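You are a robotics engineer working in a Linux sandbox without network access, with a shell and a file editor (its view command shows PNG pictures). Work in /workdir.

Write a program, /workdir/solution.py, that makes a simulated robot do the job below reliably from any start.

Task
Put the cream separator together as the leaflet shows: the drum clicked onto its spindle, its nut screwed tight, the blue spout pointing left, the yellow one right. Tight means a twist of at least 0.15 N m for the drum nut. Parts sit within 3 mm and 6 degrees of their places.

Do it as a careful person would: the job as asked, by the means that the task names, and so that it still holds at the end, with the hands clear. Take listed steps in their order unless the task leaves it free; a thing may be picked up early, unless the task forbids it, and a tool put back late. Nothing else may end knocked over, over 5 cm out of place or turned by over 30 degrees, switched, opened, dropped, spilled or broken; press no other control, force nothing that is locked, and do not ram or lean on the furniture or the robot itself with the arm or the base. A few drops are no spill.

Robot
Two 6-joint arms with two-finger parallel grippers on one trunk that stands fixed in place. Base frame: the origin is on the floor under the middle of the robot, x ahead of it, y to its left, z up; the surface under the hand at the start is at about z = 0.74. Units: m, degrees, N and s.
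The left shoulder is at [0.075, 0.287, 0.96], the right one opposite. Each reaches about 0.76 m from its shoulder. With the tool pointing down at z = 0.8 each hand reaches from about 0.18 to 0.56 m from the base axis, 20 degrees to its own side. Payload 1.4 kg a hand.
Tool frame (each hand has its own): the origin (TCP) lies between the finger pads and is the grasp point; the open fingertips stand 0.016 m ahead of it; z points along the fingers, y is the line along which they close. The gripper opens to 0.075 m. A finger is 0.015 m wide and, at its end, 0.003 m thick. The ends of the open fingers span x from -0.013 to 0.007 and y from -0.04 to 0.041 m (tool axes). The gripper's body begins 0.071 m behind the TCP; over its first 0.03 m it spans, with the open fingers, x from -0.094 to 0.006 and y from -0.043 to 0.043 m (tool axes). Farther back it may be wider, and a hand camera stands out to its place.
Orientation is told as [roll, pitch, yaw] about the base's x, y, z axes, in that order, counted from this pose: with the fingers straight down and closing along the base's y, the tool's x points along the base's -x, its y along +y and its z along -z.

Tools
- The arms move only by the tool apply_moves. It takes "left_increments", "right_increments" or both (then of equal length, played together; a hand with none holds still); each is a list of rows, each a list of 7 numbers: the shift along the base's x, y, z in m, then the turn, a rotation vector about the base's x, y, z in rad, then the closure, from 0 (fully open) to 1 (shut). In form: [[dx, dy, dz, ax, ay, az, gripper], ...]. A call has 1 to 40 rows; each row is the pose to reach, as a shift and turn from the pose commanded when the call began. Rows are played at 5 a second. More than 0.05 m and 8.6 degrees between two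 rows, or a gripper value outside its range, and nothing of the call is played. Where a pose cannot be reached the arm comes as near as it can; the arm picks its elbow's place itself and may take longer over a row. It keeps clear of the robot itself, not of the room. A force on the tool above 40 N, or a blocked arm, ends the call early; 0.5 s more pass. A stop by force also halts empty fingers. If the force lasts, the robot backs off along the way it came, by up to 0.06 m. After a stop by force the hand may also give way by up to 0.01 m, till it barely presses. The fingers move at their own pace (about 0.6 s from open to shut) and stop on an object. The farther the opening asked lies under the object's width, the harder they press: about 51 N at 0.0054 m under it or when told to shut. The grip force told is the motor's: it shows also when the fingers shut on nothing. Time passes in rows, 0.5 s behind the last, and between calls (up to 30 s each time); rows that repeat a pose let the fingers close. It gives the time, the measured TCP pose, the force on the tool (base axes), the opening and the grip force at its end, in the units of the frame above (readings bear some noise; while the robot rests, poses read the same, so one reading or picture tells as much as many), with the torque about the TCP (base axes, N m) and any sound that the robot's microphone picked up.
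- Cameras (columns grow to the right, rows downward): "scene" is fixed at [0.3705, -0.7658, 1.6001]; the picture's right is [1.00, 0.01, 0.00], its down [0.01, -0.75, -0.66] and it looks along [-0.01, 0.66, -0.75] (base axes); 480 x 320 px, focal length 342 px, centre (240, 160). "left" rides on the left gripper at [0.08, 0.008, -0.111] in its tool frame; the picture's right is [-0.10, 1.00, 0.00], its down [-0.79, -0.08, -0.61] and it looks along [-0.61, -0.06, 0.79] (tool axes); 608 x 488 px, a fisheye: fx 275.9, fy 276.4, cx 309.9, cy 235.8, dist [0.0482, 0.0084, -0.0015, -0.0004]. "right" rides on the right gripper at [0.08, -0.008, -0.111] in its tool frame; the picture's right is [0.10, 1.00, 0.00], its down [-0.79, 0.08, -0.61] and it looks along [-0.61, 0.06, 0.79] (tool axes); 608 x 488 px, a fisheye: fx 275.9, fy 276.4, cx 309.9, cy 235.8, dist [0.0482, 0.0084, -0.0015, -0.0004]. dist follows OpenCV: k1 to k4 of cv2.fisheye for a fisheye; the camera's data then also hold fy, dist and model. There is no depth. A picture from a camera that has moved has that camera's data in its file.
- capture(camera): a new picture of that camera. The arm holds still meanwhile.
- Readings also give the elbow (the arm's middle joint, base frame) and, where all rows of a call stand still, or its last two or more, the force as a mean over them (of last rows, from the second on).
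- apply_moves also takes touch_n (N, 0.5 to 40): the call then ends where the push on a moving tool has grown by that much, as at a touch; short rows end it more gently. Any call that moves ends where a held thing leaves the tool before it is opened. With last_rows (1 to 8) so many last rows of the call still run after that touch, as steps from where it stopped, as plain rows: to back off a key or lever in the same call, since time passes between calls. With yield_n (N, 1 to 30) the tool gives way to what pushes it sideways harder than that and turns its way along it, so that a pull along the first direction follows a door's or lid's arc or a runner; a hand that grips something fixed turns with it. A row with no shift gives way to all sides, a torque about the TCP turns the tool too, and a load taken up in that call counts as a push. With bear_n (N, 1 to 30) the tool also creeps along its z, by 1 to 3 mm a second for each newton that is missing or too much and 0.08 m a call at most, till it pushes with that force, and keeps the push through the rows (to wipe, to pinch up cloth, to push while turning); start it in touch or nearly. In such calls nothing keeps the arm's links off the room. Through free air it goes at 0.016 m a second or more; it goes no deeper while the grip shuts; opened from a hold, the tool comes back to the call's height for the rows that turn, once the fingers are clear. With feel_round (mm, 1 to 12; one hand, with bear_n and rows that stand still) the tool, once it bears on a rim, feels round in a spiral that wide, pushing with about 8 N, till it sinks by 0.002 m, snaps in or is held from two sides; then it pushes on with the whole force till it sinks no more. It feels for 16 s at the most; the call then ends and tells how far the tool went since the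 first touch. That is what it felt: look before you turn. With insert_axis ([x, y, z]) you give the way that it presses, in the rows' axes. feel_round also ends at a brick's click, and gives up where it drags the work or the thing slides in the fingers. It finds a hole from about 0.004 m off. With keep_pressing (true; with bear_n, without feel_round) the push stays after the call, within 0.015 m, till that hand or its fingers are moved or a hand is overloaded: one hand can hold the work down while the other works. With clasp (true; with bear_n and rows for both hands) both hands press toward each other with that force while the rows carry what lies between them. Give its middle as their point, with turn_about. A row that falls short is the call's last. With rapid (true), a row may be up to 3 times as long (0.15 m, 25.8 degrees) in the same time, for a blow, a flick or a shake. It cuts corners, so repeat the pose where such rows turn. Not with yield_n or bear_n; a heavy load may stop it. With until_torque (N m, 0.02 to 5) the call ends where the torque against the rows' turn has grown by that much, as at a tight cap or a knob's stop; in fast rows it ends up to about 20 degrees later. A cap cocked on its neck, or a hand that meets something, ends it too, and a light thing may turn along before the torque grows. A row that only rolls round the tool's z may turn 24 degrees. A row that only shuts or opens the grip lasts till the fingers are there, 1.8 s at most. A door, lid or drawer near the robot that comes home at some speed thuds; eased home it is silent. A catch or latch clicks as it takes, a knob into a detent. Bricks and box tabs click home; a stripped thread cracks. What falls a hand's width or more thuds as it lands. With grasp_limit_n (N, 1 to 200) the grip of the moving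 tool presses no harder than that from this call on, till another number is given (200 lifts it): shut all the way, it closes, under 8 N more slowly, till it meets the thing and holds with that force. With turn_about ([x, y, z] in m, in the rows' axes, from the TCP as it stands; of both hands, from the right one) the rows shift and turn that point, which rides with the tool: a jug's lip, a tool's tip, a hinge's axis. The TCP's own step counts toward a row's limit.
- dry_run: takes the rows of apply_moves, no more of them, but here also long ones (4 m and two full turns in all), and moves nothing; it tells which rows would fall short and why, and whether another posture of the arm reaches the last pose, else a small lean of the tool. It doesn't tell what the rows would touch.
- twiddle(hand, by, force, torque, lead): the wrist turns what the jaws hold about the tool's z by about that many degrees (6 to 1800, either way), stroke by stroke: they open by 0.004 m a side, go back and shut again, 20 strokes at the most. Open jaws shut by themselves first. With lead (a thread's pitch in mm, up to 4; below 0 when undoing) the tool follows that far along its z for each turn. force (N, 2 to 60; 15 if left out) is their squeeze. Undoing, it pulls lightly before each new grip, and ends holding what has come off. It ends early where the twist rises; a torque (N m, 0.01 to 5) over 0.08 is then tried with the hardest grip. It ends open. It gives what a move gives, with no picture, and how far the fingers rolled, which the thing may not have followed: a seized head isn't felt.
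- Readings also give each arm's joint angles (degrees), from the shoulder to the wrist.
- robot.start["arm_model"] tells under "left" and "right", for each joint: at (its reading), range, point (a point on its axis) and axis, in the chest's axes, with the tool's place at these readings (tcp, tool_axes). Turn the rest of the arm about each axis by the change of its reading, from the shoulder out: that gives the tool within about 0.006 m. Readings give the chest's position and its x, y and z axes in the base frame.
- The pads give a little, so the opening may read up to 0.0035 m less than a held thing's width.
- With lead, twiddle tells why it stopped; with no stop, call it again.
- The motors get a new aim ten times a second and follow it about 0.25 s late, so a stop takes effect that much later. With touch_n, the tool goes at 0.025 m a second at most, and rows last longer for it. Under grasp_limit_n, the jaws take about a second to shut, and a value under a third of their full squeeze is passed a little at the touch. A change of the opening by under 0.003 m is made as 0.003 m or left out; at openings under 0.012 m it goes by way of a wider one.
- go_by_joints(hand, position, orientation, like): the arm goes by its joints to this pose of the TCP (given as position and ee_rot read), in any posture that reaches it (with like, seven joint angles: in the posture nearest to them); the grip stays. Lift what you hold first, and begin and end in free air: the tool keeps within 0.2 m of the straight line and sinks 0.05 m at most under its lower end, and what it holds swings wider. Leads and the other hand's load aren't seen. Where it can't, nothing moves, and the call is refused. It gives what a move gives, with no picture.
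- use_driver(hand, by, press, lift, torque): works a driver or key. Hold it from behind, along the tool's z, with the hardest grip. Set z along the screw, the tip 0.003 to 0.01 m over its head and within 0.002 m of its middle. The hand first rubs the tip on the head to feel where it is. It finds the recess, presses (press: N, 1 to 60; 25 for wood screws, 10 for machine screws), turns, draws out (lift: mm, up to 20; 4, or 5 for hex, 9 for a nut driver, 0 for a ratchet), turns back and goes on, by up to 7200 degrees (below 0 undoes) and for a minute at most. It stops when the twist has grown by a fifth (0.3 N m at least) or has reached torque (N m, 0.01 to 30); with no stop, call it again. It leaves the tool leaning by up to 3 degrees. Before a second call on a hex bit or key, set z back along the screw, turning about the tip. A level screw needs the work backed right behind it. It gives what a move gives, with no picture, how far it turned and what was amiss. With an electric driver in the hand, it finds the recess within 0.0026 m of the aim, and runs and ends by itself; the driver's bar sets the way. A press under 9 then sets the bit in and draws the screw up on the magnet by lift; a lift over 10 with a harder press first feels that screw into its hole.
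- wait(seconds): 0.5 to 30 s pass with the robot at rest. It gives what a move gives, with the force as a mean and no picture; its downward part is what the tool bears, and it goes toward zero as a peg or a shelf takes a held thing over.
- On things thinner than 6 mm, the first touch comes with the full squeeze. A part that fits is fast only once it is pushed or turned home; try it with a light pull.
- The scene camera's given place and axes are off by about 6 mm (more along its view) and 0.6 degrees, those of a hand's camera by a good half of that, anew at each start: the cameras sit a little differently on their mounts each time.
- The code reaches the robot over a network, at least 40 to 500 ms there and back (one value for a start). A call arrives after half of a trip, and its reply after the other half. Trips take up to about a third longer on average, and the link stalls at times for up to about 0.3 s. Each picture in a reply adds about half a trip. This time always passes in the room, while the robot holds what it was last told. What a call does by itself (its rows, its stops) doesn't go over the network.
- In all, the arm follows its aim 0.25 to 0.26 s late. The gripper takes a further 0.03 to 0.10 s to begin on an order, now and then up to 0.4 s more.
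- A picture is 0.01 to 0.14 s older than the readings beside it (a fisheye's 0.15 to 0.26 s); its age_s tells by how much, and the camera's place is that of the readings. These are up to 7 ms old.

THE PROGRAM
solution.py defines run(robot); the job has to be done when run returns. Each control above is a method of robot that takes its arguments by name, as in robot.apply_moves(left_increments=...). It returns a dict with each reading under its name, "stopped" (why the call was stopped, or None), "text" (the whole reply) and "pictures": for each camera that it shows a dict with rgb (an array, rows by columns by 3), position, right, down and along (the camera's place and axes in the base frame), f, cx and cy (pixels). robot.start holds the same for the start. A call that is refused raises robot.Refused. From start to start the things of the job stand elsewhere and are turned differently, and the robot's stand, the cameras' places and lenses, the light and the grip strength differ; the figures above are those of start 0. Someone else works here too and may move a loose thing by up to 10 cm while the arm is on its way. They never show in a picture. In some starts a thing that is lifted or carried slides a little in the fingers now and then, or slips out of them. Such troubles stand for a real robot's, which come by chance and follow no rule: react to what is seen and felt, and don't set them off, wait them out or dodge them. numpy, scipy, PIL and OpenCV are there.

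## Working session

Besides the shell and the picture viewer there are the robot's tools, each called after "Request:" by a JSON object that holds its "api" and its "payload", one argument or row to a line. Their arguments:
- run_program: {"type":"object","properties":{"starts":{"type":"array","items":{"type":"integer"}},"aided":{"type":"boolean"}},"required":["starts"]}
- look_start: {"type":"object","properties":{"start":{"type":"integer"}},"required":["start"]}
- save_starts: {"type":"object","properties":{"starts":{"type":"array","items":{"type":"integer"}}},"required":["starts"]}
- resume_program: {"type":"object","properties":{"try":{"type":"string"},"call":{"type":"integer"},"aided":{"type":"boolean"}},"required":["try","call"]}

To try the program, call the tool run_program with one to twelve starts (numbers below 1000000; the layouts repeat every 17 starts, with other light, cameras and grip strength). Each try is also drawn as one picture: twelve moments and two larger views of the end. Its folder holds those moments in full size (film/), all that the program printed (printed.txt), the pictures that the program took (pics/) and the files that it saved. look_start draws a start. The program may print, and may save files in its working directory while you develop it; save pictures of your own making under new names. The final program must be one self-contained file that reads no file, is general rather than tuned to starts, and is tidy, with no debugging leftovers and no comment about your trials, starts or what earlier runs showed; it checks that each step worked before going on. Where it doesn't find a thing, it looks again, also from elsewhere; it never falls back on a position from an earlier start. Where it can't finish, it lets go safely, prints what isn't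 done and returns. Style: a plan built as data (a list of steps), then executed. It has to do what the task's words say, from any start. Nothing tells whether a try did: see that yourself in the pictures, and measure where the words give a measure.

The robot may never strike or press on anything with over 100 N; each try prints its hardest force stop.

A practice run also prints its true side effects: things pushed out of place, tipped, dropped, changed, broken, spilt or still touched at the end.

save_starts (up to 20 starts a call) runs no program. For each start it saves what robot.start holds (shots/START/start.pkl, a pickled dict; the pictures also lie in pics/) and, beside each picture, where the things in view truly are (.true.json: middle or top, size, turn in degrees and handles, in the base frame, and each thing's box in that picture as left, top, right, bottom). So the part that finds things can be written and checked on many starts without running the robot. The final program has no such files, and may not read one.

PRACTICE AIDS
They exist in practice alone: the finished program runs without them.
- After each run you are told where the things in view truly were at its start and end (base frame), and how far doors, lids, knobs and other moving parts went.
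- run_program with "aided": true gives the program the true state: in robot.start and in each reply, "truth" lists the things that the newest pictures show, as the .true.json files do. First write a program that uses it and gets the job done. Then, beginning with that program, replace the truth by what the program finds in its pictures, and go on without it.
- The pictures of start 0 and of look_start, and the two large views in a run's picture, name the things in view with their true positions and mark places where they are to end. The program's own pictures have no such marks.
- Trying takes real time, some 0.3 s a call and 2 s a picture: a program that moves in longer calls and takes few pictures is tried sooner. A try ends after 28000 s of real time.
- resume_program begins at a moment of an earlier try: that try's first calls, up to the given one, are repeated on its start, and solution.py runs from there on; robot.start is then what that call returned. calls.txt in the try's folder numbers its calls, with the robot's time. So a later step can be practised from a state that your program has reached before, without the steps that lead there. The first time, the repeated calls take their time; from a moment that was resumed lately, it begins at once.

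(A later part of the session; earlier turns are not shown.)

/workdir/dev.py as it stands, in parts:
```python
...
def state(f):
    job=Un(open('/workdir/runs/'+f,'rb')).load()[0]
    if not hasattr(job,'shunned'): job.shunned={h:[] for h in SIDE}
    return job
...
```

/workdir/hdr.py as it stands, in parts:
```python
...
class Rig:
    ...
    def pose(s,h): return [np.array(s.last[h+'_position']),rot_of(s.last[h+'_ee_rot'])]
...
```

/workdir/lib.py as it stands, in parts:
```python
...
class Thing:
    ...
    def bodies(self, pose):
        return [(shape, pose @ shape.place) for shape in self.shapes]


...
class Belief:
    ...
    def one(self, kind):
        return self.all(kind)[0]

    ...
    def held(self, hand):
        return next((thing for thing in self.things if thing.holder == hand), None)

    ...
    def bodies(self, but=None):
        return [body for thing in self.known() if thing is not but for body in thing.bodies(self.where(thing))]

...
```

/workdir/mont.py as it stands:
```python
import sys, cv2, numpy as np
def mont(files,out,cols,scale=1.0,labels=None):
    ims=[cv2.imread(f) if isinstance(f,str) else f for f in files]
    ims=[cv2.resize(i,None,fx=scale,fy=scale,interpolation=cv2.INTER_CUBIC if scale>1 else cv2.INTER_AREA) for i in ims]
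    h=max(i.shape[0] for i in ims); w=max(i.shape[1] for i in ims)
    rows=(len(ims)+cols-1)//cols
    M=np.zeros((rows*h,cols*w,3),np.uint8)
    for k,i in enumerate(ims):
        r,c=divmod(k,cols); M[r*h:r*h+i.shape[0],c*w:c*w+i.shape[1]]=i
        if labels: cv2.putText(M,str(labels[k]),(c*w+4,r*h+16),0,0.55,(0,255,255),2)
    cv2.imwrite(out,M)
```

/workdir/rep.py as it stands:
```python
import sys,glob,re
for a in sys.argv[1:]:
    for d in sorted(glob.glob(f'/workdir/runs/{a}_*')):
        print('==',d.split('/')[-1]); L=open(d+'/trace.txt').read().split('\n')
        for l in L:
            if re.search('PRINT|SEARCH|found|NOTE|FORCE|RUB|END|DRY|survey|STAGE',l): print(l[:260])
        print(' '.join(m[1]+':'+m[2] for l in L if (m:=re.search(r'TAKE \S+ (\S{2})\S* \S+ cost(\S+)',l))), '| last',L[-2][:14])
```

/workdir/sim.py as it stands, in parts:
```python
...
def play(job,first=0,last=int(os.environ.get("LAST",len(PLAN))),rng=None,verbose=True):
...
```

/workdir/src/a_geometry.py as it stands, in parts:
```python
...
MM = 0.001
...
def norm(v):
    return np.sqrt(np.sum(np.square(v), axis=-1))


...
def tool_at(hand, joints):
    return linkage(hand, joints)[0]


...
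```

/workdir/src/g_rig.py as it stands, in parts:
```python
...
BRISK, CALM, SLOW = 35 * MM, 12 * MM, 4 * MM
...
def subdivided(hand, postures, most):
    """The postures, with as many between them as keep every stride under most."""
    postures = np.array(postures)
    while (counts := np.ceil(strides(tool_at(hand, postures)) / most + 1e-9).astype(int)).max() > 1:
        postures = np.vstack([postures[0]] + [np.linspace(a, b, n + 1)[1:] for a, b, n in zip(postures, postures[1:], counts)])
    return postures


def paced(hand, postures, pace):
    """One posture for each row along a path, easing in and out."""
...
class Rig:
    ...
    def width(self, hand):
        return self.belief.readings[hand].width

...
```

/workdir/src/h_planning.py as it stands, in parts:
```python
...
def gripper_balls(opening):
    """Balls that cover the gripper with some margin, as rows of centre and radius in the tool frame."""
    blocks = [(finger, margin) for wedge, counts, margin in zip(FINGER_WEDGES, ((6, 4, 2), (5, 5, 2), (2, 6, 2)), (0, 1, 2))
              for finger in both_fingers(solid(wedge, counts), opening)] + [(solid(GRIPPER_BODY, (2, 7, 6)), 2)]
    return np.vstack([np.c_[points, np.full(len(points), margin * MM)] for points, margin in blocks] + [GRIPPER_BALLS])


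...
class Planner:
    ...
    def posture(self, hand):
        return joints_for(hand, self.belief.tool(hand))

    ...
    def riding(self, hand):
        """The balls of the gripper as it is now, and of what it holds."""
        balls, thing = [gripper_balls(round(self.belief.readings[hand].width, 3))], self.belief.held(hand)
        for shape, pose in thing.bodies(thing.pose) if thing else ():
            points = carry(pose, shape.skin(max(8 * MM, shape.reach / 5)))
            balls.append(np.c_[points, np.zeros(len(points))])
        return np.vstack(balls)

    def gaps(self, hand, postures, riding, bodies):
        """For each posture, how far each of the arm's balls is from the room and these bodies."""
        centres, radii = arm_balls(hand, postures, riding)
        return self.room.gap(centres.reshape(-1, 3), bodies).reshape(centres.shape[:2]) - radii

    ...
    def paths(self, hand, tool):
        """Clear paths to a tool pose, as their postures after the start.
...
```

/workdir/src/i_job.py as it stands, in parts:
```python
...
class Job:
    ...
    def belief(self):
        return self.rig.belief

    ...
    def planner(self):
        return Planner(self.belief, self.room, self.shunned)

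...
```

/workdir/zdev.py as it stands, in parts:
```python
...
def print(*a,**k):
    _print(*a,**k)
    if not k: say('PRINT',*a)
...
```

Request:
{"api": "run_program", "payload": {
  "starts": [34,36,38,41,42,43,44,46,47,48],
  "aided": true
}}

```text
start 34: the program ran to its end; ended at 1298 s after 625 calls; force stops 0; side effects: none; picture: runs/050_start34/film.png
truly, at the start (base frame, m): cone disc middle [0.255, -0.142, 0.771], turned -91.0 degrees; cone disc middle [0.253, -0.23, 0.771], turned -91.0 degrees; cone disc middle [0.252, -0.318, 0.771], turned -91.0 degrees; cone disc middle [0.343, -0.144, 0.771], turned -91.0 degrees; cone disc middle [0.341, -0.232, 0.771], turned -91.0 degrees; cone disc middle [0.34, -0.32, 0.771], turned -91.0 degrees; top disc middle [0.431, -0.145, 0.777], turned -91.0 degrees; drum hood middle [0.281, 0.127, 0.769], turned 82.0 degrees; skim spout middle [0.282, 0.287, 0.765], turned 91.0 degrees; cream spout middle [0.423, 0.311, 0.765], turned 93.0 degrees; float chamber middle [0.503, 0.524, 0.758], turned 24.0 degrees; milk float middle [0.524, 0.069, 0.748], turned -125.0 degrees; milk tank middle [0.603, 0.228, 0.79], turned -100.0 degrees; tank stopper middle [0.428, -0.321, 0.813], turned -91.0 degrees; drum bottom middle [0.3, -0.002, 0.762], turned -9.0 degrees; drum nut middle [0.512, -0.134, 0.746], turned -156.0 degrees
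truly, at the end (base frame, m): skim spout middle [0.405, 0.118, 0.852], turned 90.0 degrees; cream spout middle [0.405, 0.042, 0.896], turned -90.0 degrees; float chamber middle [0.404, 0.08, 0.933], turned -24.0 degrees; milk tank middle [0.405, 0.08, 0.995], turned -121.0 degrees; tank stopper middle [0.405, 0.08, 1.015], turned -60.0 degrees; drying board middle [0.341, -0.232, 0.762], turned -91.0 degrees
drum bottom: the drum bottom is not where it was

start 36: the program ran to its end; ended at 1248 s after 576 calls; force stops 0; side effects: none; picture: runs/050_start36/film.png
truly, at the start (base frame, m): cone disc middle [0.23, -0.248, 0.771], turned -78.0 degrees; cone disc middle [0.249, -0.334, 0.771], turned -78.0 degrees; cone disc middle [0.268, -0.42, 0.771], turned -78.0 degrees; cone disc middle [0.316, -0.229, 0.771], turned -78.0 degrees; cone disc middle [0.335, -0.315, 0.771], turned -78.0 degrees; cone disc middle [0.354, -0.401, 0.771], turned -78.0 degrees; top disc middle [0.402, -0.21, 0.777], turned -78.0 degrees; drum hood middle [0.455, -0.019, 0.769], turned -156.0 degrees; skim spout middle [0.234, 0.207, 0.765], turned 89.0 degrees; cream spout middle [0.397, 0.27, 0.765], turned 92.0 degrees; float chamber middle [0.41, 0.458, 0.758], turned 168.0 degrees; milk float middle [0.191, -0.004, 0.748], turned -85.0 degrees; milk tank middle [0.625, 0.27, 0.79], turned 131.0 degrees; tank stopper middle [0.44, -0.382, 0.813], turned -78.0 degrees; drum bottom middle [0.215, -0.091, 0.784], turned -90.0 degrees; drum nut middle [0.488, -0.128, 0.746], turned -175.0 degrees
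truly, at the end (base frame, m): skim spout middle [0.354, 0.07, 0.852], turned 90.0 degrees; cream spout middle [0.355, -0.009, 0.896], turned -90.0 degrees; float chamber middle [0.355, 0.03, 0.933], turned 107.0 degrees; milk tank middle [0.355, 0.03, 0.995], turned 69.0 degrees; tank stopper middle [0.355, 0.029, 1.015], turned -20.0 degrees; drying board middle [0.335, -0.315, 0.762], turned -78.0 degrees
milk float: the milk float is not where it was

start 38: the program ran to its end; ended at 1237 s after 596 calls; force stops 0; side effects: none; picture: runs/050_start38/film.png
truly, at the start (base frame, m): cone disc middle [0.28, -0.207, 0.771], turned -87.0 degrees; cone disc middle [0.284, -0.295, 0.771], turned -87.0 degrees; cone disc middle [0.288, -0.383, 0.771], turned -87.0 degrees; cone disc middle [0.368, -0.203, 0.771], turned -87.0 degrees; cone disc middle [0.372, -0.291, 0.771], turned -87.0 degrees; cone disc middle [0.376, -0.379, 0.771], turned -87.0 degrees; top disc middle [0.456, -0.199, 0.777], turned -87.0 degrees; drum hood middle [0.307, 0.133, 0.769], turned -143.0 degrees; skim spout middle [0.277, 0.325, 0.765], turned 88.0 degrees; cream spout middle [0.451, 0.234, 0.765], turned -100.0 degrees; float chamber middle [0.439, 0.422, 0.758], turned 80.0 degrees; milk float middle [0.515, 0.061, 0.748], turned 149.0 degrees; milk tank middle [0.68, 0.254, 0.79], turned 67.0 degrees; tank stopper middle [0.464, -0.375, 0.813], turned -87.0 degrees; drum bottom middle [0.291, 0.038, 0.762], turned 91.0 degrees; drum nut middle [0.448, -0.092, 0.746], turned -177.0 degrees
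truly, at the end (base frame, m): skim spout middle [0.405, 0.069, 0.852], turned 90.0 degrees; cream spout middle [0.406, -0.009, 0.896], turned -89.0 degrees; float chamber middle [0.404, 0.03, 0.933], turned 27.0 degrees; milk tank middle [0.405, 0.031, 0.995], turned 24.0 degrees; tank stopper middle [0.406, 0.031, 1.015], turned -37.0 degrees; drying board middle [0.372, -0.291, 0.762], turned -87.0 degrees

start 41: the program ran to its end; ended at 1312 s after 608 calls; force stops 0; side effects: none; picture: runs/050_start41/film.png
truly, at the start (base frame, m): cone disc middle [0.213, -0.16, 0.771], turned -92.0 degrees; cone disc middle [0.21, -0.248, 0.771], turned -92.0 degrees; cone disc middle [0.207, -0.336, 0.771], turned -92.0 degrees; cone disc middle [0.301, -0.164, 0.771], turned -92.0 degrees; cone disc middle [0.298, -0.252, 0.771], turned -92.0 degrees; cone disc middle [0.295, -0.339, 0.771], turned -92.0 degrees; top disc middle [0.389, -0.167, 0.777], turned -92.0 degrees; drum hood middle [0.44, -0.052, 0.769], turned -151.0 degrees; skim spout middle [0.236, 0.412, 0.765], turned 93.0 degrees; cream spout middle [0.383, 0.293, 0.765], turned 100.0 degrees; float chamber middle [0.466, 0.478, 0.758], turned -86.0 degrees; milk float middle [0.231, 0.145, 0.748], turned 94.0 degrees; milk tank middle [0.604, 0.292, 0.79], turned -68.0 degrees; tank stopper middle [0.383, -0.343, 0.813], turned -92.0 degrees; drum bottom middle [0.32, -0.02, 0.762], turned -39.0 degrees; drum nut middle [0.495, -0.182, 0.746], turned -153.0 degrees
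truly, at the end (base frame, m): skim spout middle [0.355, 0.119, 0.852], turned 90.0 degrees; cream spout middle [0.355, 0.042, 0.896], turned -90.0 degrees; float chamber middle [0.354, 0.081, 0.933], turned -153.0 degrees; milk tank middle [0.353, 0.08, 0.995], turned -106.0 degrees; tank stopper middle [0.353, 0.08, 1.015], turned -11.0 degrees; drying board middle [0.298, -0.252, 0.762], turned -92.0 degrees
cone disc: the cone disc is not where it was
float chamber: the float chamber is not where it was

start 42: the program ran to its end; ended at 1411 s after 667 calls; force stops 0; side effects: none; picture: runs/050_start42/film.png
truly, at the start (base frame, m): cone disc middle [0.397, -0.216, 0.771], turned -85.0 degrees; cone disc middle [0.405, -0.304, 0.771], turned -85.0 degrees; cone disc middle [0.414, -0.392, 0.771], turned -85.0 degrees; cone disc middle [0.485, -0.208, 0.771], turned -85.0 degrees; cone disc middle [0.493, -0.296, 0.771], turned -85.0 degrees; cone disc middle [0.501, -0.383, 0.771], turned -85.0 degrees; top disc middle [0.572, -0.2, 0.777], turned -85.0 degrees; drum hood middle [0.394, 0.039, 0.769], turned 41.0 degrees; skim spout middle [0.384, 0.247, 0.765], turned 86.0 degrees; cream spout middle [0.526, 0.143, 0.765], turned -91.0 degrees; float chamber middle [0.486, 0.47, 0.758], turned -17.0 degrees; milk float middle [0.406, -0.065, 0.748], turned 93.0 degrees; milk tank middle [0.708, 0.257, 0.79], turned -91.0 degrees; tank stopper middle [0.589, -0.375, 0.813], turned -85.0 degrees; drum bottom middle [0.649, -0.057, 0.762], turned -19.0 degrees; drum nut middle [0.676, -0.255, 0.746], turned 36.0 degrees
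truly, at the end (base frame, m): skim spout middle [0.505, 0.018, 0.852], turned 90.0 degrees; cream spout middle [0.506, -0.059, 0.896], turned -90.0 degrees; float chamber middle [0.505, -0.019, 0.933], turned -87.0 degrees; milk tank middle [0.505, -0.019, 0.995], turned -120.0 degrees; tank stopper middle [0.504, -0.019, 1.015], turned -44.0 degrees; drying board middle [0.493, -0.296, 0.762], turned -85.0 degrees
drum hood: the right arm was stopped: stopped in row 8 (right hand): the held thing left the tool; the commanded pose is now the measured one
tank stopper: the right arm was stopped: stopped in row 14 (right hand): the arm was blocked; the commanded pose is now the measured one

start 43: the program ran to its end; ended at 1449 s after 672 calls; force stops 0; side effects: none; picture: runs/050_start43/film.png
truly, at the start (base frame, m): cone disc middle [0.232, -0.249, 0.771], turned -91.0 degrees; cone disc middle [0.23, -0.337, 0.771], turned -91.0 degrees; cone disc middle [0.229, -0.425, 0.771], turned -91.0 degrees; cone disc middle [0.32, -0.25, 0.771], turned -91.0 degrees; cone disc middle [0.318, -0.338, 0.771], turned -91.0 degrees; cone disc middle [0.317, -0.426, 0.771], turned -91.0 degrees; top disc middle [0.408, -0.251, 0.777], turned -91.0 degrees; drum hood middle [0.232, 0.106, 0.769], turned -84.0 degrees; skim spout middle [0.214, 0.256, 0.765], turned 87.0 degrees; cream spout middle [0.39, 0.235, 0.765], turned 74.0 degrees; float chamber middle [0.345, 0.485, 0.758], turned -22.0 degrees; milk float middle [0.218, -0.013, 0.748], turned -11.0 degrees; milk tank middle [0.6, 0.298, 0.79], turned 23.0 degrees; tank stopper middle [0.405, -0.427, 0.813], turned -91.0 degrees; drum bottom middle [0.295, -0.143, 0.762],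 turned -155.0 degrees; drum nut middle [0.496, -0.214, 0.746], turned 154.0 degrees
truly, at the end (base frame, m): skim spout middle [0.353, 0.02, 0.854], turned 95.0 degrees; cream spout middle [0.363, -0.055, 0.909], turned -85.0 degrees; float chamber middle [0.374, -0.009, 0.934], turned -85.0 degrees; milk tank middle [0.396, 0.006, 0.992], turned -24.0 degrees; tank stopper middle [0.723, 0.421, 0.749], turned -97.0 degrees; drying board middle [0.318, -0.338, 0.762], turned -91.0 degrees
drum bottom: the drum bottom is not where it was
skim spout: the skim spout is not where it was
skim spout: the skim spout is not where it was
cream spout: the cream spout is not where it was
cream spout: the cream spout is not where it was
cream spout: the cream spout is not where it was
cream spout: the cream spout is not where it was
cream spout: the cream spout is not where it was
cream spout: the cream spout is not where it was
cream spout: the cream spout is not where it was
cream spout: the cream spout is not where it was
TROUBLE the cream spout failed 8 times

start 44: the program ran to its end; ended at 1312 s after 604 calls; force stops 0; side effects: none; picture: runs/050_start44/film.png
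truly, at the start (base frame, m): cone disc middle [0.197, -0.203, 0.771], turned -84.0 degrees; cone disc middle [0.206, -0.291, 0.771], turned -84.0 degrees; cone disc middle [0.215, -0.378, 0.771], turned -84.0 degrees; cone disc middle [0.285, -0.194, 0.771], turned -84.0 degrees; cone disc middle [0.293, -0.282, 0.771], turned -84.0 degrees; cone disc middle [0.302, -0.369, 0.771], turned -84.0 degrees; top disc middle [0.372, -0.185, 0.777], turned -84.0 degrees; drum hood middle [0.246, 0.119, 0.769], turned 123.0 degrees; skim spout middle [0.249, 0.314, 0.765], turned 96.0 degrees; cream spout middle [0.428, 0.271, 0.765], turned 71.0 degrees; float chamber middle [0.289, 0.505, 0.758], turned 92.0 degrees; milk float middle [0.558, 0.021, 0.748], turned 4.0 degrees; milk tank middle [0.648, 0.28, 0.79], turned 58.0 degrees; tank stopper middle [0.39, -0.361, 0.813], turned -84.0 degrees; drum bottom middle [0.241, 0.003, 0.762], turned 105.0 degrees; drum nut middle [0.544, -0.043, 0.746], turned -175.0 degrees
truly, at the end (base frame, m): skim spout middle [0.354, 0.069, 0.852], turned 90.0 degrees; cream spout middle [0.356, -0.01, 0.896], turned -90.0 degrees; float chamber middle [0.355, 0.029, 0.933], turned 14.0 degrees; milk tank middle [0.355, 0.028, 0.995], turned 1.0 degrees; tank stopper middle [0.355, 0.029, 1.015], turned -24.0 degrees; drying board middle [0.293, -0.282, 0.762], turned -84.0 degrees

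start 46: the program ran to its end; ended at 1028 s after 452 calls; force stops 0; side effects: none; picture: runs/050_start46/film.png
truly, at the start (base frame, m): cone disc middle [0.206, -0.158, 0.771], turned -92.0 degrees; cone disc middle [0.203, -0.246, 0.771], turned -92.0 degrees; cone disc middle [0.2, -0.334, 0.771], turned -92.0 degrees; cone disc middle [0.294, -0.161, 0.771], turned -92.0 degrees; cone disc middle [0.291, -0.249, 0.771], turned -92.0 degrees; cone disc middle [0.288, -0.337, 0.771], turned -92.0 degrees; top disc middle [0.382, -0.164, 0.777], turned -92.0 degrees; drum hood middle [0.576, 0.139, 0.769], turned 73.0 degrees; skim spout middle [0.238, 0.39, 0.765], turned 97.0 degrees; cream spout middle [0.418, 0.237, 0.765], turned 86.0 degrees; float chamber middle [0.314, 0.601, 0.758], turned -83.0 degrees; milk float middle [0.422, -0.007, 0.748], turned 75.0 degrees; milk tank middle [0.624, 0.337, 0.79], turned 49.0 degrees; tank stopper middle [0.376, -0.34, 0.813], turned -92.0 degrees; drum bottom middle [0.236, 0.104, 0.762], turned 123.0 degrees; drum nut middle [0.427, -0.347, 0.753], turned 88.0 degrees
truly, at the end (base frame, m): drum hood middle [0.354, 0.08, 0.874], turned 43.0 degrees; skim spout middle [0.238, 0.39, 0.765], turned 97.0 degrees; cream spout middle [0.418, 0.237, 0.765], turned 86.0 degrees; float chamber middle [0.314, 0.601, 0.758], turned -83.0 degrees; milk tank middle [0.624, 0.337, 0.79], turned 49.0 degrees; tank stopper middle [0.376, -0.34, 0.813], turned -92.0 degrees; drum bottom middle [0.355, 0.08, 0.873], turned 43.0 degrees; drum nut middle [0.427, -0.347, 0.753], turned 88.0 degrees; drying board middle [0.291, -0.249, 0.762], turned -92.0 degrees
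cone disc: something nearby has moved
cone disc: something nearby has moved
drum nut: the drum nut can't be gripped where it is
drum nut: the drum nut can't be gripped where it is
drum nut: the drum nut can't be gripped where it is
drum nut: the drum nut can't be gripped where it is
drum nut: the drum nut can't be gripped where it is
drum nut: the drum nut can't be gripped where it is
drum nut: the drum nut can't be gripped where it is
drum nut: the drum nut can't be gripped where it is
TROUBLE the drum nut failed 8 times

start 47: the program crashed; ended at 1204 s after 585 calls; force stops 0; side effects: none; picture: runs/050_start47/film.png
truly, at the start (base frame, m): cone disc middle [0.331, -0.146, 0.771], turned -76.0 degrees; cone disc middle [0.352, -0.231, 0.771], turned -76.0 degrees; cone disc middle [0.373, -0.317, 0.771], turned -76.0 degrees; cone disc middle [0.416, -0.125, 0.771], turned -76.0 degrees; cone disc middle [0.437, -0.21, 0.771], turned -76.0 degrees; cone disc middle [0.459, -0.295, 0.771], turned -76.0 degrees; top disc middle [0.501, -0.103, 0.777], turned -76.0 degrees; drum hood middle [0.313, 0.237, 0.769], turned -139.0 degrees; skim spout middle [0.297, 0.425, 0.765], turned 73.0 degrees; cream spout middle [0.49, 0.374, 0.765], turned 96.0 degrees; float chamber middle [0.689, 0.376, 0.758], turned 30.0 degrees; milk float middle [0.276, 0.134, 0.748], turned -118.0 degrees; milk tank middle [0.687, 0.166, 0.79], turned -103.0 degrees; tank stopper middle [0.544, -0.274, 0.813], turned -76.0 degrees; drum bottom middle [0.26, 0.027, 0.784], turned -115.0 degrees; drum nut middle [0.42, 0.04, 0.751], turned -43.0 degrees
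truly, at the end (base frame, m): skim spout middle [0.405, 0.169, 0.852], turned 90.0 degrees; cream spout middle [0.404, 0.091, 0.896], turned -90.0 degrees; float chamber middle [0.405, 0.129, 0.933], turned 5.0 degrees; milk tank middle [0.404, 0.129, 0.995], turned -104.0 degrees; tank stopper middle [0.544, -0.274, 0.813], turned -76.0 degrees; drying board middle [0.437, -0.21, 0.762], turned -76.0 degrees; separator leaflet middle [0.741, -0.202, 0.873], turned -100.0 degrees
Traceback (most recent call last):
  File "solution.py", line 2480, in run
    checkpoint(job,i); getattr(job,PLAN[i][0])(PLAN[i][1])
                       ~~~~~~~~~~~~~~~~~~~~~~~^^^^^^^^^^^^
  File "solution.py", line 2319, in fit
    self.persist(self.assemble, thing, part)
    ~~~~~~~~~~~~^^^^^^^^^^^^^^^^^^^^^^^^^^^^
  File "solution.py", line 2394, in g
    r=f(self,*a,**k)
  File "solution.py", line 2308, in persist
    work(thing, part)
    ~~~~^^^^^^^^^^^^^
  File "solution.py", line 2243, in assemble
    self.fetch(thing, part)
    ~~~~~~~~~~^^^^^^^^^^^^^
  File "solution.py", line 2082, in fetch
    self.take(thing, self.planner.transfer(thing, self.seat_of(part, part.drop), (part.clear - part.drop) * MM))
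    ~~~~~~~~~^^^^^^^^^^^^^^^^^^^^^^^^^^^^^^^^^^^^^^^^^^^^^^^^^^^^^^^^^^^^^^^^^^^^^^^^^^^^^^^^^^^^^^^^^^^^^^^^^^^
  File "solution.py", line 2032, in take
    self.straddle(thing, grasp)
    ~~~~~~~~~~~~~^^^^^^^^^^^^^^
  File "solution.py", line 2020, in straddle
    self.confirm(hand, thing)
    ~~~~~~~~~~~~^^^^^^^^^^^^^
  File "solution.py", line 1920, in confirm
    if thing not in self.look(hand, thing):
                    ~~~~~~~~~^^^^^^^^^^^^^
  File "solution.py", line 2395, in g
    if after: after(self,r,*a,**k)
              ~~~~~^^^^^^^^^^^^^^^
  File "solution.py", line 2412, in after_look
    E=np.vstack([B.visible_edges(p,x,B.where(x))[0] for x in B.known()])
                 ~~~~~~~~~~~~~~~^^^^^^^^^^^^^^^^
  File "solution.py", line 808, in visible_edges
    points, tangents = shape.edges(carry(inverse(place), picture.eye), step)
                       ~~~~~~~~~~~^^^^^^^^^^^^^^^^^^^^^^^^^^^^^^^^^^^^^^^^^^
  File "solution.py", line 256, in edges
    points, tangents = np.vstack(points), np.vstack(tangents)
                       ~~~~~~~~~^^^^^^^^
ValueError: need at least one array to concatenate

start 48: the program ran to its end; ended at 1279 s after 607 calls; force stops 0; side effects: none; picture: runs/050_start48/film.png
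truly, at the start (base frame, m): cone disc middle [0.243, -0.219, 0.771], turned -88.0 degrees; cone disc middle [0.246, -0.307, 0.771], turned -88.0 degrees; cone disc middle [0.25, -0.395, 0.771], turned -88.0 degrees; cone disc middle [0.331, -0.215, 0.771], turned -88.0 degrees; cone disc middle [0.334, -0.303, 0.771], turned -88.0 degrees; cone disc middle [0.337, -0.391, 0.771], turned -88.0 degrees; top disc middle [0.419, -0.212, 0.777], turned -88.0 degrees; drum hood middle [0.237, 0.137, 0.769], turned -78.0 degrees; skim spout middle [0.231, 0.306, 0.765], turned 86.0 degrees; cream spout middle [0.403, 0.2, 0.765], turned -95.0 degrees; float chamber middle [0.386, 0.435, 0.758], turned -64.0 degrees; milk float middle [0.505, 0.027, 0.748], turned -93.0 degrees; milk tank middle [0.611, 0.303, 0.79], turned -37.0 degrees; tank stopper middle [0.425, -0.388, 0.813], turned -88.0 degrees; drum bottom middle [0.234, -0.11, 0.762], turned 169.0 degrees; drum nut middle [0.44, -0.118, 0.746], turned 96.0 degrees
truly, at the end (base frame, m): skim spout middle [0.354, 0.069, 0.852], turned 90.0 degrees; cream spout middle [0.356, -0.009, 0.896], turned -89.0 degrees; float chamber middle [0.354, 0.03, 0.933], turned -95.0 degrees; milk tank middle [0.353, 0.029, 0.995], turned -74.0 degrees; tank stopper middle [0.353, 0.03, 1.015], turned -27.0 degrees; drying board middle [0.334, -0.303, 0.762], turned -88.0 degrees
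float chamber: the float chamber is not where it was
```

```bash
cd /workdir; python3 rep.py 050 | cut -c1-200 | grep -v "heard: snap\|END\|can't be gripped" | awk '/==/{n=0} n++<22'
```

```text
== 050_start34
[41 92] survey [404.5  81.  739.9] []
[45 126] PRINT drum bottom: the drum bottom is not where it was
[46 129] SEARCH drum bottom
[60 154]   found [-199.   -55.    39.4] tilt[14.5 50.8] yaw-22
[272 558]   RUB [ -0.3  -0.3 136.2] tilt[2.2 1.9] yaw20
== 050_start36
[41 94] survey [354.1  32.4 739.8] []
[290 580]   RUB [ -1.    0.7 175.2] tilt[0.9 0.9] yaw40
[291 588]   RUB [ -0.4   0.5 175.3] tilt[0.9 1. ] yaw40
[468 1026] PRINT milk float: the milk float is not where it was
[469 1029] SEARCH milk float
[483 1055]   found [-164.   -33.9    0.3] tilt[ 0.  -0.1] yaw-0
== 050_start38
[41 90] survey [404.8  30.4 739.9] []
[41 90] TAKE drum bottom left cost4.4 w13.2 tilt120 h43 [291.4  41.2 768.6] [ 41.   24.  132.8   3.9  89.4  70.4] STAGE
== 050_start41
[41 93] survey [354.8  80.4 739.9] []
[63 170]   RUB [ 0.6 -1.2 91.5] tilt[-0.9 -0.7] yaw130
[136 316] PRINT cone disc: the cone disc is not where it was
[136 316] SEARCH cone disc
[150 344]   found [  0.5  -0.9 110.1] tilt[-0.9  0.6] yaw-0
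[173 395]   RUB [  1.9  -0.8 149.2] tilt[0.4 2. ] yaw-80
[321 673]   RUB [  0.8   0.1 172.6] tilt[0.2 1.8] yaw40
[475 1067] PRINT float chamber: the float chamber is not where it was
[476 1070] SEARCH float chamber
[488 1088]   found [120.8 465.8   0.6] tilt[-0.  -0.1] yaw1
== 050_start42
[41 94] survey [505.  -21.1 739.9] []
[41 94] TAKE drum bottom right cost4.9 w56 tilt150 h-7 [613.3 -85.9 784.5] [17.  62.4 60.  22.7 72.8 -7.9] STAGE
[82 212]   RUB [-1.6 -1.1 90.5] tilt[1.  0.7] yaw-10
[124 295]   RUB [ -1.6   0.8 139.2] tilt[2.1 1.9] yaw20
[290 589] NOTE stopped in row 8 (right hand): the held thing left the tool; the commanded pose is now the measured one
[291 590] PRINT drum hood: the right arm was stopped: stopped in row 8 (right hand): the held thing left the tool; the commanded pose is now the measured one
[293 594] SEARCH drum hood
[307 621]   found [-107.8   63.6    0.4] tilt[ 0. -0.] yaw0
[349 711]   RUB [  0.1   0.3 176.6] tilt[1.1 1. ] yaw30
[350 719]   RUB [  1.6   0.3 172.9] tilt[1.2 1. ] yaw30
[629 1344] NOTE stopped in row 14 (right hand): the arm was blocked; the commanded pose is now the measured one
[630 1345] PRINT tank stopper: the right arm was stopped: stopped in row 14 (right hand): the arm was blocked; the commanded pose is now the measured one
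== 050_start43
[41 95] survey [354.8 -23.4 740. ] []
[41 95] TAKE drum bottom right cost5.0 w56 tilt-90 h1 [ 328.6 -133.   785.7] [ 26.8  17.2 135.5   4.6  80.8   1.9] STAGE
[78 200] PRINT drum bottom: the drum bottom is not where it was
[416 943] TAKE milk float right cost5.0 w56 tilt-30 h24 [218.6 -19.4 765.1] [ 39.4  29.3 140.7   0.2  61.1 111.4] STAGE
[617 1344] NOTE heard: thud
[624 1360] PRINT skim spout: the skim spout is not where it was
[628 1366] PRINT skim spout: the skim spout is not where it was
[640 1390] PRINT cream spout: the cream spout is not where it was
[644 1396] PRINT cream spout: the cream spout is not where it was
[648 1406] PRINT cream spout: the cream spout is not where it was
[652 1412] PRINT cream spout: the cream spout is not where it was
[657 1424] PRINT cream spout: the cream spout is not where it was
[661 1429] PRINT cream spout: the cream spout is not where it was
[665 1436] PRINT cream spout: the cream spout is not where it was
[669 1442] PRINT cream spout: the cream spout is not where it was
[669 1442] PRINT TROUBLE the cream spout failed 8 times
bo:5.0 bo:2.8 bo:0.3 di:0.8 di:0.4 di:0.8 di:0.2 di:0.6 di:0.2 di:0.2 ho:0.6 nu:0.3 fl:5.0 sp:1.0 sp:0.5 sp:0.1 sp:0.1 ch:0.6 fl:1.6 ta:0.8 st:0.5 sp:0.7 sp:1.3 sp:1.5 sp:0.6 sp:0.8 sp:0.8 sp:1.2 sp:1
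== 050_start44
[41 94] survey [354.4  27.8 740. ] []
[41 94] TAKE drum bottom left cost5.2 w16.3 tilt-73 h8 [224.6 -15.4 802.7] [53.  48.2 83.2 60.2 67.8 -6.3] STAGE
[81 210]   RUB [ 0.8  0.2 93.2] tilt[-0.6 -0.5] yaw169
[333 692]   RUB [ -0.1   1.  173.4] tilt[0.2 1. ] yaw20
== 050_start46
[41 105] survey [355.1  77.7 739.9] []
[62 188]   RUB [  1.1  -2.7 103.6] tilt[1.4 1.8] yaw131
[63 196]   RUB [  1.1  -1.9 103.5] tilt[2.  1.6] yaw131
[70 217]   RUB [ -0.8  -3.7 104. ] tilt[3.5 3.5] yaw132
[71 225]   RUB [ -0.3  -3.7 103.9] tilt[3.5 3.6] yaw132
[78 246]   RUB [ 1.1  1.  94.9] tilt[0.1 0.5] yaw131
[207 521] PRINT cone disc: something nearby has moved
[208 524] SEARCH drum nut
[232 570]   found [-197.9 -267.3   32.6] tilt[55.4 -2.3] yaw-179
[261 639] PRINT cone disc: something nearby has moved
[262 642] SEARCH drum nut
[274 664]   found [-175.3 -217.1   15.9] tilt[-56.9   3.7] yaw21
[351 826] SEARCH drum nut
[365 858]   found [-202.7 -273.4   14.1] tilt[55.6 -2.6] yaw169
[365 858] SEARCH drum nut
[377 880]   found [-175.3 -240.3   17.6] tilt[-57.1   1. ] yaw28
[377 880] SEARCH drum nut
[389 904]   found [-183.5 -227.1   27.4] tilt[-55.5   1.8] yaw-6
[389 904] SEARCH drum nut
[401 927]   found [-174.7 -241.5   13. ] tilt[-56.9   1.9] yaw31
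[401 927] SEARCH drum nut
== 050_start47
[41 92] survey [404.2 132.  739.8] []
[223 464]   RUB [ -0.9  -0.5 138.4] tilt[1.9 2. ] yaw50
[304 616]   RUB [  0.6   2.  173.3] tilt[0.4 0.4] yaw31
bo:0.5 di:0.6 di:0.6 di:0.5 di:0.5 di:0.4 di:0.4 di:0.5 ho:0.0 nu:1.6 sp:0.3 sp:0.6 sp:0.2 sp:0.1 ch:1.3 fl:1.1 ta:1.2 st:0.9 | last [585 1203] loo
== 050_start48
[41 91] survey [354.4  27.4 739.9] []
[41 91] TAKE drum bottom right cost4.9 w56 tilt-100 h0 [ 271.5 -109.2  786.5] [ 41.3  17.7 131.6  20.3  97.3  34.9] STAGE
[120 285]   RUB [ -0.7   1.6 149.6] tilt[1.3 0.6] yaw0
[123 296]   RUB [ -1.   -0.1 133.5] tilt[1.9 2. ] yaw0
[474 1047] PRINT float chamber: the float chamber is not where it was
[475 1050] SEARCH float chamber
[487 1066]   found [127.9 399.2   0.7] tilt[-0.1 -0.1] yaw-0
```

```bash
cd /workdir && grep "CHECKPOINT 20" -A62 runs/050_start43/trace.txt | cut -c1-190
```

```text
[554 1212] CHECKPOINT 20 call 554
[554 1212] TAKE milk tank left cost0.8 w3.5 tilt30 h86 [582.7 378.7 826.3] [-8.4 46.  77.9 26.2 90.6  0.7] 
[560 1227] look l tank.77 | tank [244.2 319.3   0.2] tilt[ 0.1 -0.2] yaw-1
[562 1230] look l tank.74 | tank [244.1 319.1   0.2] tilt[ 0.1 -0.2] yaw-1
[566 1237]   grip 0->3.0 57.8N
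[568 1240] look l tank.70 | tank [233.5 317.7  35.9] tilt[1.6 0.4] yaw-2
[570 1246]   move 35.0 err [ 0.7  0.7 -1.8] [  0.9   2.3 225.6] tilt[-0.4 -0.9] yaw-50 F [-1.4  0.4 -3.8]
[571 1246] look l base.60 tank.67 | tank [  1.5   2.4 225.9] tilt[-0.4 -0.8] yaw-50
[572 1249]   move 12.0 err [ 1.7  0.5 -1. ] [  2.    1.6 217. ] tilt[-0.6 -0.7] yaw-50 F [ 0.4  0.5 -2.2]
[573 1249] look l base.63 tank.65 | tank [  2.2   1.8 217. ] tilt[-0.6 -0.7] yaw-50
[574 1251]   move 4.0 err [1.1 1.3 0.2] [  2.2   1.8 217.2] tilt[-0.5 -0.6] yaw-50 F [ 2.  -0.8 -1.7]
[575 1252]   move 4.0 err [1.2 1.3 0.1] [  2.    1.6 217.5] tilt[-0.4 -0.5] yaw-50 F [-0.1 -0.7 -3.6]
[576 1254]   move 4.0 err [1.1 1.  0.2] [  1.8   1.2 217.6] tilt[-0.4 -0.4] yaw-50 F [ 0.9 -0.7 -2.9]
[577 1256]   move 4.0 err [0.  0.6 1.7] [  1.9   1.6 206.5] tilt[ 0.9 -1.4] yaw-50 F [-3.1  2.7 -6.2]
[580 1260] look l base.56 tank.71 | tank [  0.8   0.5 205. ] tilt[0.  0.1] yaw-50
[581 1260] TRUTH [('milk tank', [0.356, -0.019, 0.995], -28.0, 0, [0.945, 1.045])]
[581 1260] CHECKPOINT 21 call 581
[581 1260] TAKE tank stopper right cost0.5 w21.2 tilt40 h112 [ 400.1 -427.7  864.5] [-20.6   3.7 135.6   0.6  89.8  -0.3] 
[587 1274] look r stop.60 | stop [  51.8 -408.    11.6] tilt[-0.1  0. ] yaw-1
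[589 1277] look r stop.64 | stop [  52.  -407.8   11.6] tilt[-0.1  0. ] yaw-1
[593 1284]   grip 0->20.7 57.7N
[595 1287] look r stop.76 | stop [  51.6 -408.4   58.6] tilt[-0.1  0.5] yaw-1
[597 1296]   move 35.0 err [-1.1 -2.2  0.9] [ -0.9  -2.4 244.8] tilt[0.4 0.4] yaw60 F [-0.9 -0.3 -0.3]
[598 1296] look r stop.65 | stop [ -2.9  -2.9 244.8] tilt[1.6 0.7] yaw60
[599 1298]   move 12.0 err [ 0.7 -0.2  0.7] [  1.4   0.2 239.6] tilt[ 0.1 -0. ] yaw60 F [2.2 1.9 1.4]
[600 1298] look r stop.65 | stop [  2.1   1.2 239.8] tilt[-0.3 -0.6] yaw60
[601 1300]   move 4.0 err [1.1 0.4 0.4] [  2.1   1.1 239.7] tilt[-0.3 -0.6] yaw60 F [-0.1 -0.3  0.1]
[602 1301]   move 4.0 err [1.2 0.5 0.5] [  2.1   1.1 239.7] tilt[-0.3 -0.6] yaw60 F [ 1.1  0.6 -0.4]
[603 1303]   move 4.0 err [1.1 0.6 0.5] [  2.    1.3 239.7] tilt[-0.3 -0.6] yaw60 F [ 0.3 -0.5 -1.2]
[604 1305]   move 4.0 err [-0.3  0.4  2.2] [  2.5   2.3 225.5] tilt[1.1 0.8] yaw60 F [ 1.1 -0.2  1.1]
[605 1308]   move 12.0 err [-1.4 -0.1 -0.1] [ -0.9   0.2 211.9] tilt[0.1 0.2] yaw60 F [1.7 1.9 1.7]
[606 1311]   push 15 [ -4.3  -3.7 209.4] tilt[0.8 0.8] yaw60
[607 1315]   push 20 [ -5.   -5.  208.3] tilt[1. 1.] yaw60
[608 1319]   push 25 [ -7.2  -6.9 207. ] tilt[1.2 1.2] yaw60
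[609 1324]   push 30 [-11.9  -8.8 205.7] tilt[1.8 1.6] yaw60
[610 1330]   push 35 [-10.6  -7.6 205.2] tilt[1.8 1.5] yaw60
[611 1330] look r stop.56 | stop [ -9.3  -7.5 205.1] tilt[0.8 1.2] yaw59
[612 1332]   move 4.0 err [-7.7 -5.1  2. ] [ -8.9  -6.  205.6] tilt[0.9 0.9] yaw59 F [-2.6 -1.1  2.6]
[613 1335]   move 4.0 err [-11.7  -7.4   3.5] [ -8.   -3.5 206.8] tilt[1.5 1. ] yaw59 F [-3.  -1.7  3.6]
[614 1337]   move 4.0 err [-14.7  -8.3   5. ] [ -6.2  -2.1 208.3] tilt[2.  1.1] yaw60 F [-2.4 -1.9  6.8]
[615 1340]   move 4.0 err [-14.7  -8.    5.9] [ -3.3  -1.  209.2] tilt[2. 1.] yaw59 F [-1.6 -0.7  6.4]
[617 1344] NOTE heard: thud
[618 1344] TRUTH []
[618 1344] CHECKPOINT 22 call 618
[618 1344] TAKE skim spout left cost0.7 w17 tilt60 h23 [353.8  90.3 849.2] [ 16.6  15.9 132.8   3.9  34.  -58.4] 
[624 1360] look l base.70 skim.35 | skim [ 0.8 -0.4 87.2] tilt[-0.3  0.2] yaw90
[624 1360] PRINT skim spout: the skim spout is not where it was
[624 1360] TAKE skim spout left cost1.3 w17 tilt60 h22 [355.1  90.3 848.9] [ 14.1  30.5 111.2  36.3  26.8 -59.8] 
[628 1366] look l base.66 skim.36 | skim [ 0.8 -0.4 87.2] tilt[-0.3  0.2] yaw90
[628 1366] PRINT skim spout: the skim spout is not where it was
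[628 1366] TAKE skim spout left cost1.5 w17 tilt-45 h26 [353.8  87.8 852.4] [ 12.2  22.5 131.4  13.4  46.2 107.6] 
[632 1376] look l base.67 skim.44 | skim [ 1.4 -0.1 87.2] tilt[-0.3  0.2] yaw90
[633 1376] look l base.69 skim.66 | skim [ 1.4  0.  87.4] tilt[0.4 0.2] yaw94
[634 1376] TRUTH [('skim spout', [0.355, 0.02, 0.853], 93.0, 2, [0.826, 0.881])]
[634 1376] CHECKPOINT 23 call 634
[634 1376] TAKE cream spout right cost0.6 w17 tilt-45 h26 [ 356.4 -132.6  897.3] [  3.6  17.  124.5  36.1  45.2  93.6] 
[640 1390] look r base.70 crea.23 | crea [  0.3   0.5 131.2] tilt[0.1 0.1] yaw-89
[640 1390] PRINT cream spout: the cream spout is not where it was
[640 1390] TAKE cream spout right cost0.8 w17 tilt-30 h26 [ 353.2 -130.9  897.6] [ 11.   -2.2 142.6  10.1  64.7  99.8] 
[644 1396] look r base.68 crea.23 | crea [  0.3   0.5 131.2] tilt[0.1 0.1] yaw-89
[644 1396] PRINT cream spout: the cream spout is not where it was
[644 1396] TAKE cream spout right cost0.8 w17 tilt60 h23 [ 356.4 -135.1  894. ] [  8.2  11.1 123.9  33.   30.9 -76. ] 
[648 1406] look r base.62 crea.12 | crea [  0.3   0.5 131.2] tilt[0.1 0.1] yaw-89
```

```bash
cd /workdir && python3 sh.py 050_start43 595 598 600 611 624 640 full
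```

```text
(no output)
```

View /workdir/v/a.png

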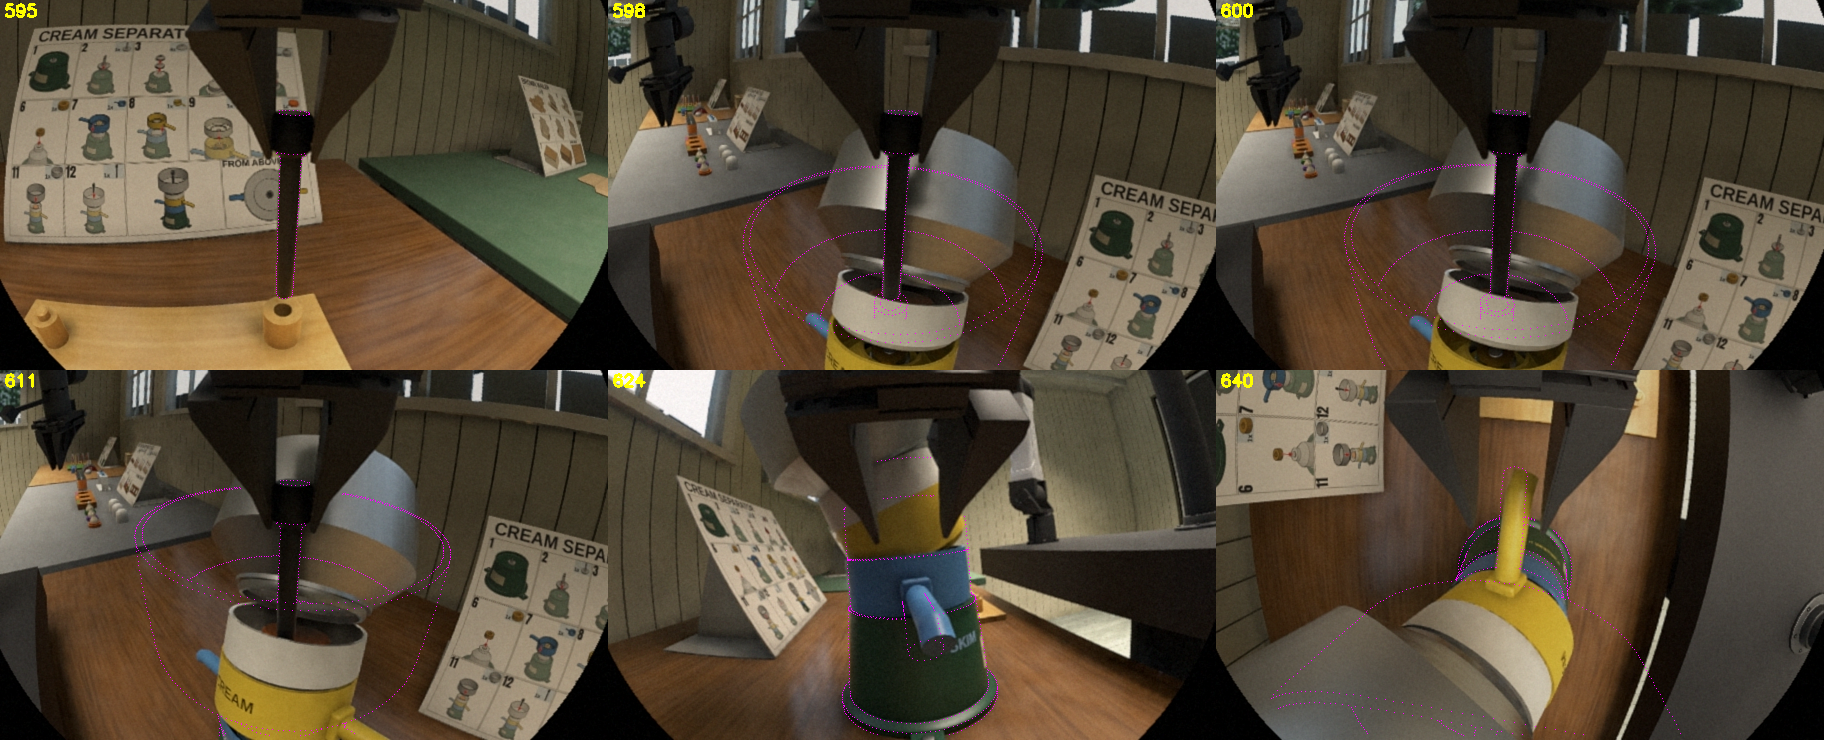

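```bash
cd /workdir && ls runs/050_start43 | grep -v "^look\|^state" ; sed -n '594,600p' runs/050_start43/calls.txt | cut -c1-600; grep "CHECKPOINT 21" -A22 runs/050_start42/trace.txt | cut -c1-190; sed -n '627,630p' runs/050_start42/calls.txt | cut -c1-400
```

```text
calls.txt
film
film.png
pics
printed.txt
servo.txt
solution.py
survey.pkl
trace.txt
594 1287.2 s apply_moves
595 1287.3 s capture
596 1288.1 s dry_run
597 1295.5 s apply_moves
598 1295.7 s capture
599 1298.1 s apply_moves
600 1298.2 s capture
[604 1283] CHECKPOINT 21 call 604
[604 1283] TAKE tank stopper right cost0.8 w21.2 tilt50 h111 [ 580.5 -376.2  863.2] [ -7.8  31.1 105.1  -6.5  92.1   1.5] 
[610 1298] look r stop.65 | stop [  83.9 -356.    11.7] tilt[-0.3  0.2] yaw-0
[612 1301] look r stop.64 | stop [  84.1 -355.9   11.7] tilt[-0.3  0.2] yaw-0
[614 1306]   grip 0->20.5 53.5N
[616 1308] look r stop.84 | stop [  83.5 -354.9   58.9] tilt[0.4 0.4] yaw-1
[618 1316]   move 35.0 err [-0.1  0.7 -0.5] [  0.4   1.9 243.5] tilt[ 0.  -0.2] yaw40 F [-0.8 -1.3 -2.2]
[619 1316] look r stop.86 | stop [  1.1   1.7 243.6] tilt[-0.  -0.3] yaw40
[620 1318]   move 12.0 err [-0.8  0.4  1.1] [ -1.    2.1 239.9] tilt[-0.1 -0.1] yaw40 F [-0.4 -0.1  0.1]
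[621 1318] look r stop.86 | stop [ -1.5   2.  239.7] tilt[-0.  -0.1] yaw40
[622 1320]   move 4.0 err [ 0.   0.2 -0.2] [ -0.6   1.1 239.6] tilt[-0.1  0.2] yaw40 F [-3.1 -2.3 -2.3]
[623 1322]   move 4.0 err [-0.1  0.   1.5] [  0.1   1.6 225.4] tilt[1.2 0.9] yaw40 F [-0.9 -0.9 -1.1]
[624 1325]   move 12.0 err [-0.2 -0.9 11.3] [  1.3   1.3 224. ] tilt[-0.9 -0.5] yaw40 F [1.8 2.1 6.3]
[625 1328]   push 15 [  1.4   1.6 223.7] tilt[-0.6 -0.3] yaw40
[626 1332]   push 20 [  1.5   1.4 223.6] tilt[-0.5 -0.3] yaw40
[627 1336]   push 25 [  0.9   1.9 217.2] tilt[0.1 0.2] yaw40
[628 1341]   push 30 [  1.6   1.4 213. ] tilt[0.  0.1] yaw40
[629 1344] NOTE stopped in row 14 (right hand): the arm was blocked; the commanded pose is now the measured one
[630 1345] PRINT tank stopper: the right arm was stopped: stopped in row 14 (right hand): the arm was blocked; the commanded pose is now the measured one
[632 1349] TAKE tank stopper right cost3.5 w21.2 tilt50 h111 [ 498.7  -23.1 1064.3] [32.9 21.2 72.  37.  92.6  1.9] 
[636 1353] look r stop.77 | stop [ -0.    1.4 213. ] tilt[-0.1  0. ] yaw40
[638 1356] look r stop.80 | stop [ -0.2   1.5 213.2] tilt[0.1 0. ] yaw40
[642 1363]   grip 0->20.5 53.1N
627 1336.0 s apply_moves
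628 1340.8 s apply_moves
629 1344.2 s apply_moves
630 1345.1 s go_by_joints
```

```bash
cd /workdir && export OMP_NUM_THREADS=1 OPENBLAS_NUM_THREADS=1; cat > t44.py <<'E'
import sim
from sim import *
def go(job,hand,tool,beyond=None):
    t=job.belief.held(hand)
    if t:
        for k in range(12):
            lib.RANDOM=np.random.default_rng(k)
            P=next(job.planner.paths(hand,tool)); P=subdivided(hand,np.vstack([job.planner.posture(hand),P]),2*MM)
            R=job.planner.riding(hand)[len(gripper_balls(round(job.rig.width(hand),3))):]
            g=job.planner.gaps(hand,P,R,job.belief.one('milk tank').bodies(job.belief.one('milk tank').pose))[:,:len(R)].min(1)
            F=(tool_at(hand,P)@t.pose)[:,:3,3]-job.belief.one('base').pose[:3,3]; r=norm(F[:,:2]); i=np.flatnonzero(r<0.2)
            Q=paced(hand,P,BRISK); F2=(tool_at(hand,Q)@t.pose)[:,:3,3]-job.belief.one('base').pose[:3,3]
            print(k,len(R),'min gap',round(g[i].min()*1000,1),' '.join(f'{a*1000:.0f}/{b*1000:.0f}' for a,b in zip(norm(F2[:,:2]),F2[:,2]) if a<0.2))
        sys.exit()
    return GO(job,hand,tool,beyond)
GO=Job.go; Job.go=go
job=state('050_start43/state21.pkl'); J[0]=job; job.troubles=(Trouble,)
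print(play(job,21,22))
E
python3 t44.py; ls runs/050_start43/film
```

```text
0 48 min gap 13.3 192/301 157/312 124/322 94/332 71/342 63/352 76/361 68/332 53/302 35/277 22/263 14/255 9/251 6/248 4/246 3/245 2/245 1/244
1 48 min gap 13.3 186/348 151/349 117/348 82/347 47/345 14/342 13/311 10/283 7/267 5/257 4/252 3/249 2/247 2/245 1/245 1/244
2 48 min gap 13.3 182/327 146/328 110/329 75/330 46/330 38/329 54/325 34/294 22/275 14/263 9/255 6/251 4/248 2/246 2/245 1/244
3 48 min gap 13.3 195/339 153/334 111/331 69/328 28/325 13/300 8/279 5/265 3/257 2/252 2/248 1/246 1/245 1/244
4 48 min gap 13.3 200/286 171/306 137/325 102/344 69/363 43/382 43/400 43/385 33/353 24/321 15/290 9/271 6/260 4/254 3/250 2/247 2/246 1/245 1/244
5 48 min gap 13.3 193/264 167/284 140/304 113/324 85/344 59/365 38/374 31/335 21/298 14/277 9/264 6/256 4/251 3/248 2/246 2/245 1/244
6 48 min gap 13.3 199/256 177/280 155/304 131/327 107/351 83/365 62/329 40/294 25/274 16/262 10/255 6/250 4/248 2/246 2/245 1/244
7 48 min gap 13.3 199/331 160/328 121/326 83/324 47/322 28/320 25/297 17/277 11/264 7/256 5/251 3/248 2/246 2/245 1/244
8 48 min gap 13.3 186/322 150/323 114/324 79/325 50/326 41/327 32/300 21/278 14/265 9/256 6/251 4/248 3/246 2/245 1/244
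9 48 min gap 13.3 191/364 155/357 117/350 80/345 49/337 41/313 31/291 21/272 13/261 9/254 6/250 4/248 3/246 2/245 2/245 1/244
10 48 min gap 13.3 193/246 160/270 128/294 97/317 74/341 65/364 77/386 62/361 45/330 30/302 17/277 9/263 5/255 2/251 1/248 0/246 1/245 1/245 1/244
11 48 min gap 13.3 190/318 156/327 122/335 88/344 54/352 21/360 20/367 18/332 13/298 10/277 7/264 5/256 3/251 2/248 2/246 2/245 1/244
00_0s.png
01_70s.png
02_163s.png
03_281s.png
04_400s.png
05_561s.png
06_776s.png
07_943s.png
08_986s.png
09_1115s.png
10_1330s.png
11_1449s.png
```

```bash
cd /workdir && sed -n '579,590p' runs/050_start43/calls.txt; cat > solution.py <<'E'
def run(robot):
    r=robot.capture(camera='scene')
    print([(t['name'],t['centre'],t['tilt']) for t in r['truth'] if t['centre'][2]>0.8])
E
```

```text
579 1260.3 s apply_moves
580 1260.4 s capture
581 1260.9 s capture
582 1263.3 s apply_moves
583 1263.7 s dry_run
584 1269.9 s apply_moves
585 1270.2 s dry_run
586 1274.3 s apply_moves
587 1274.4 s capture
588 1277.2 s apply_moves
589 1277.4 s capture
590 1279.8 s apply_moves
```

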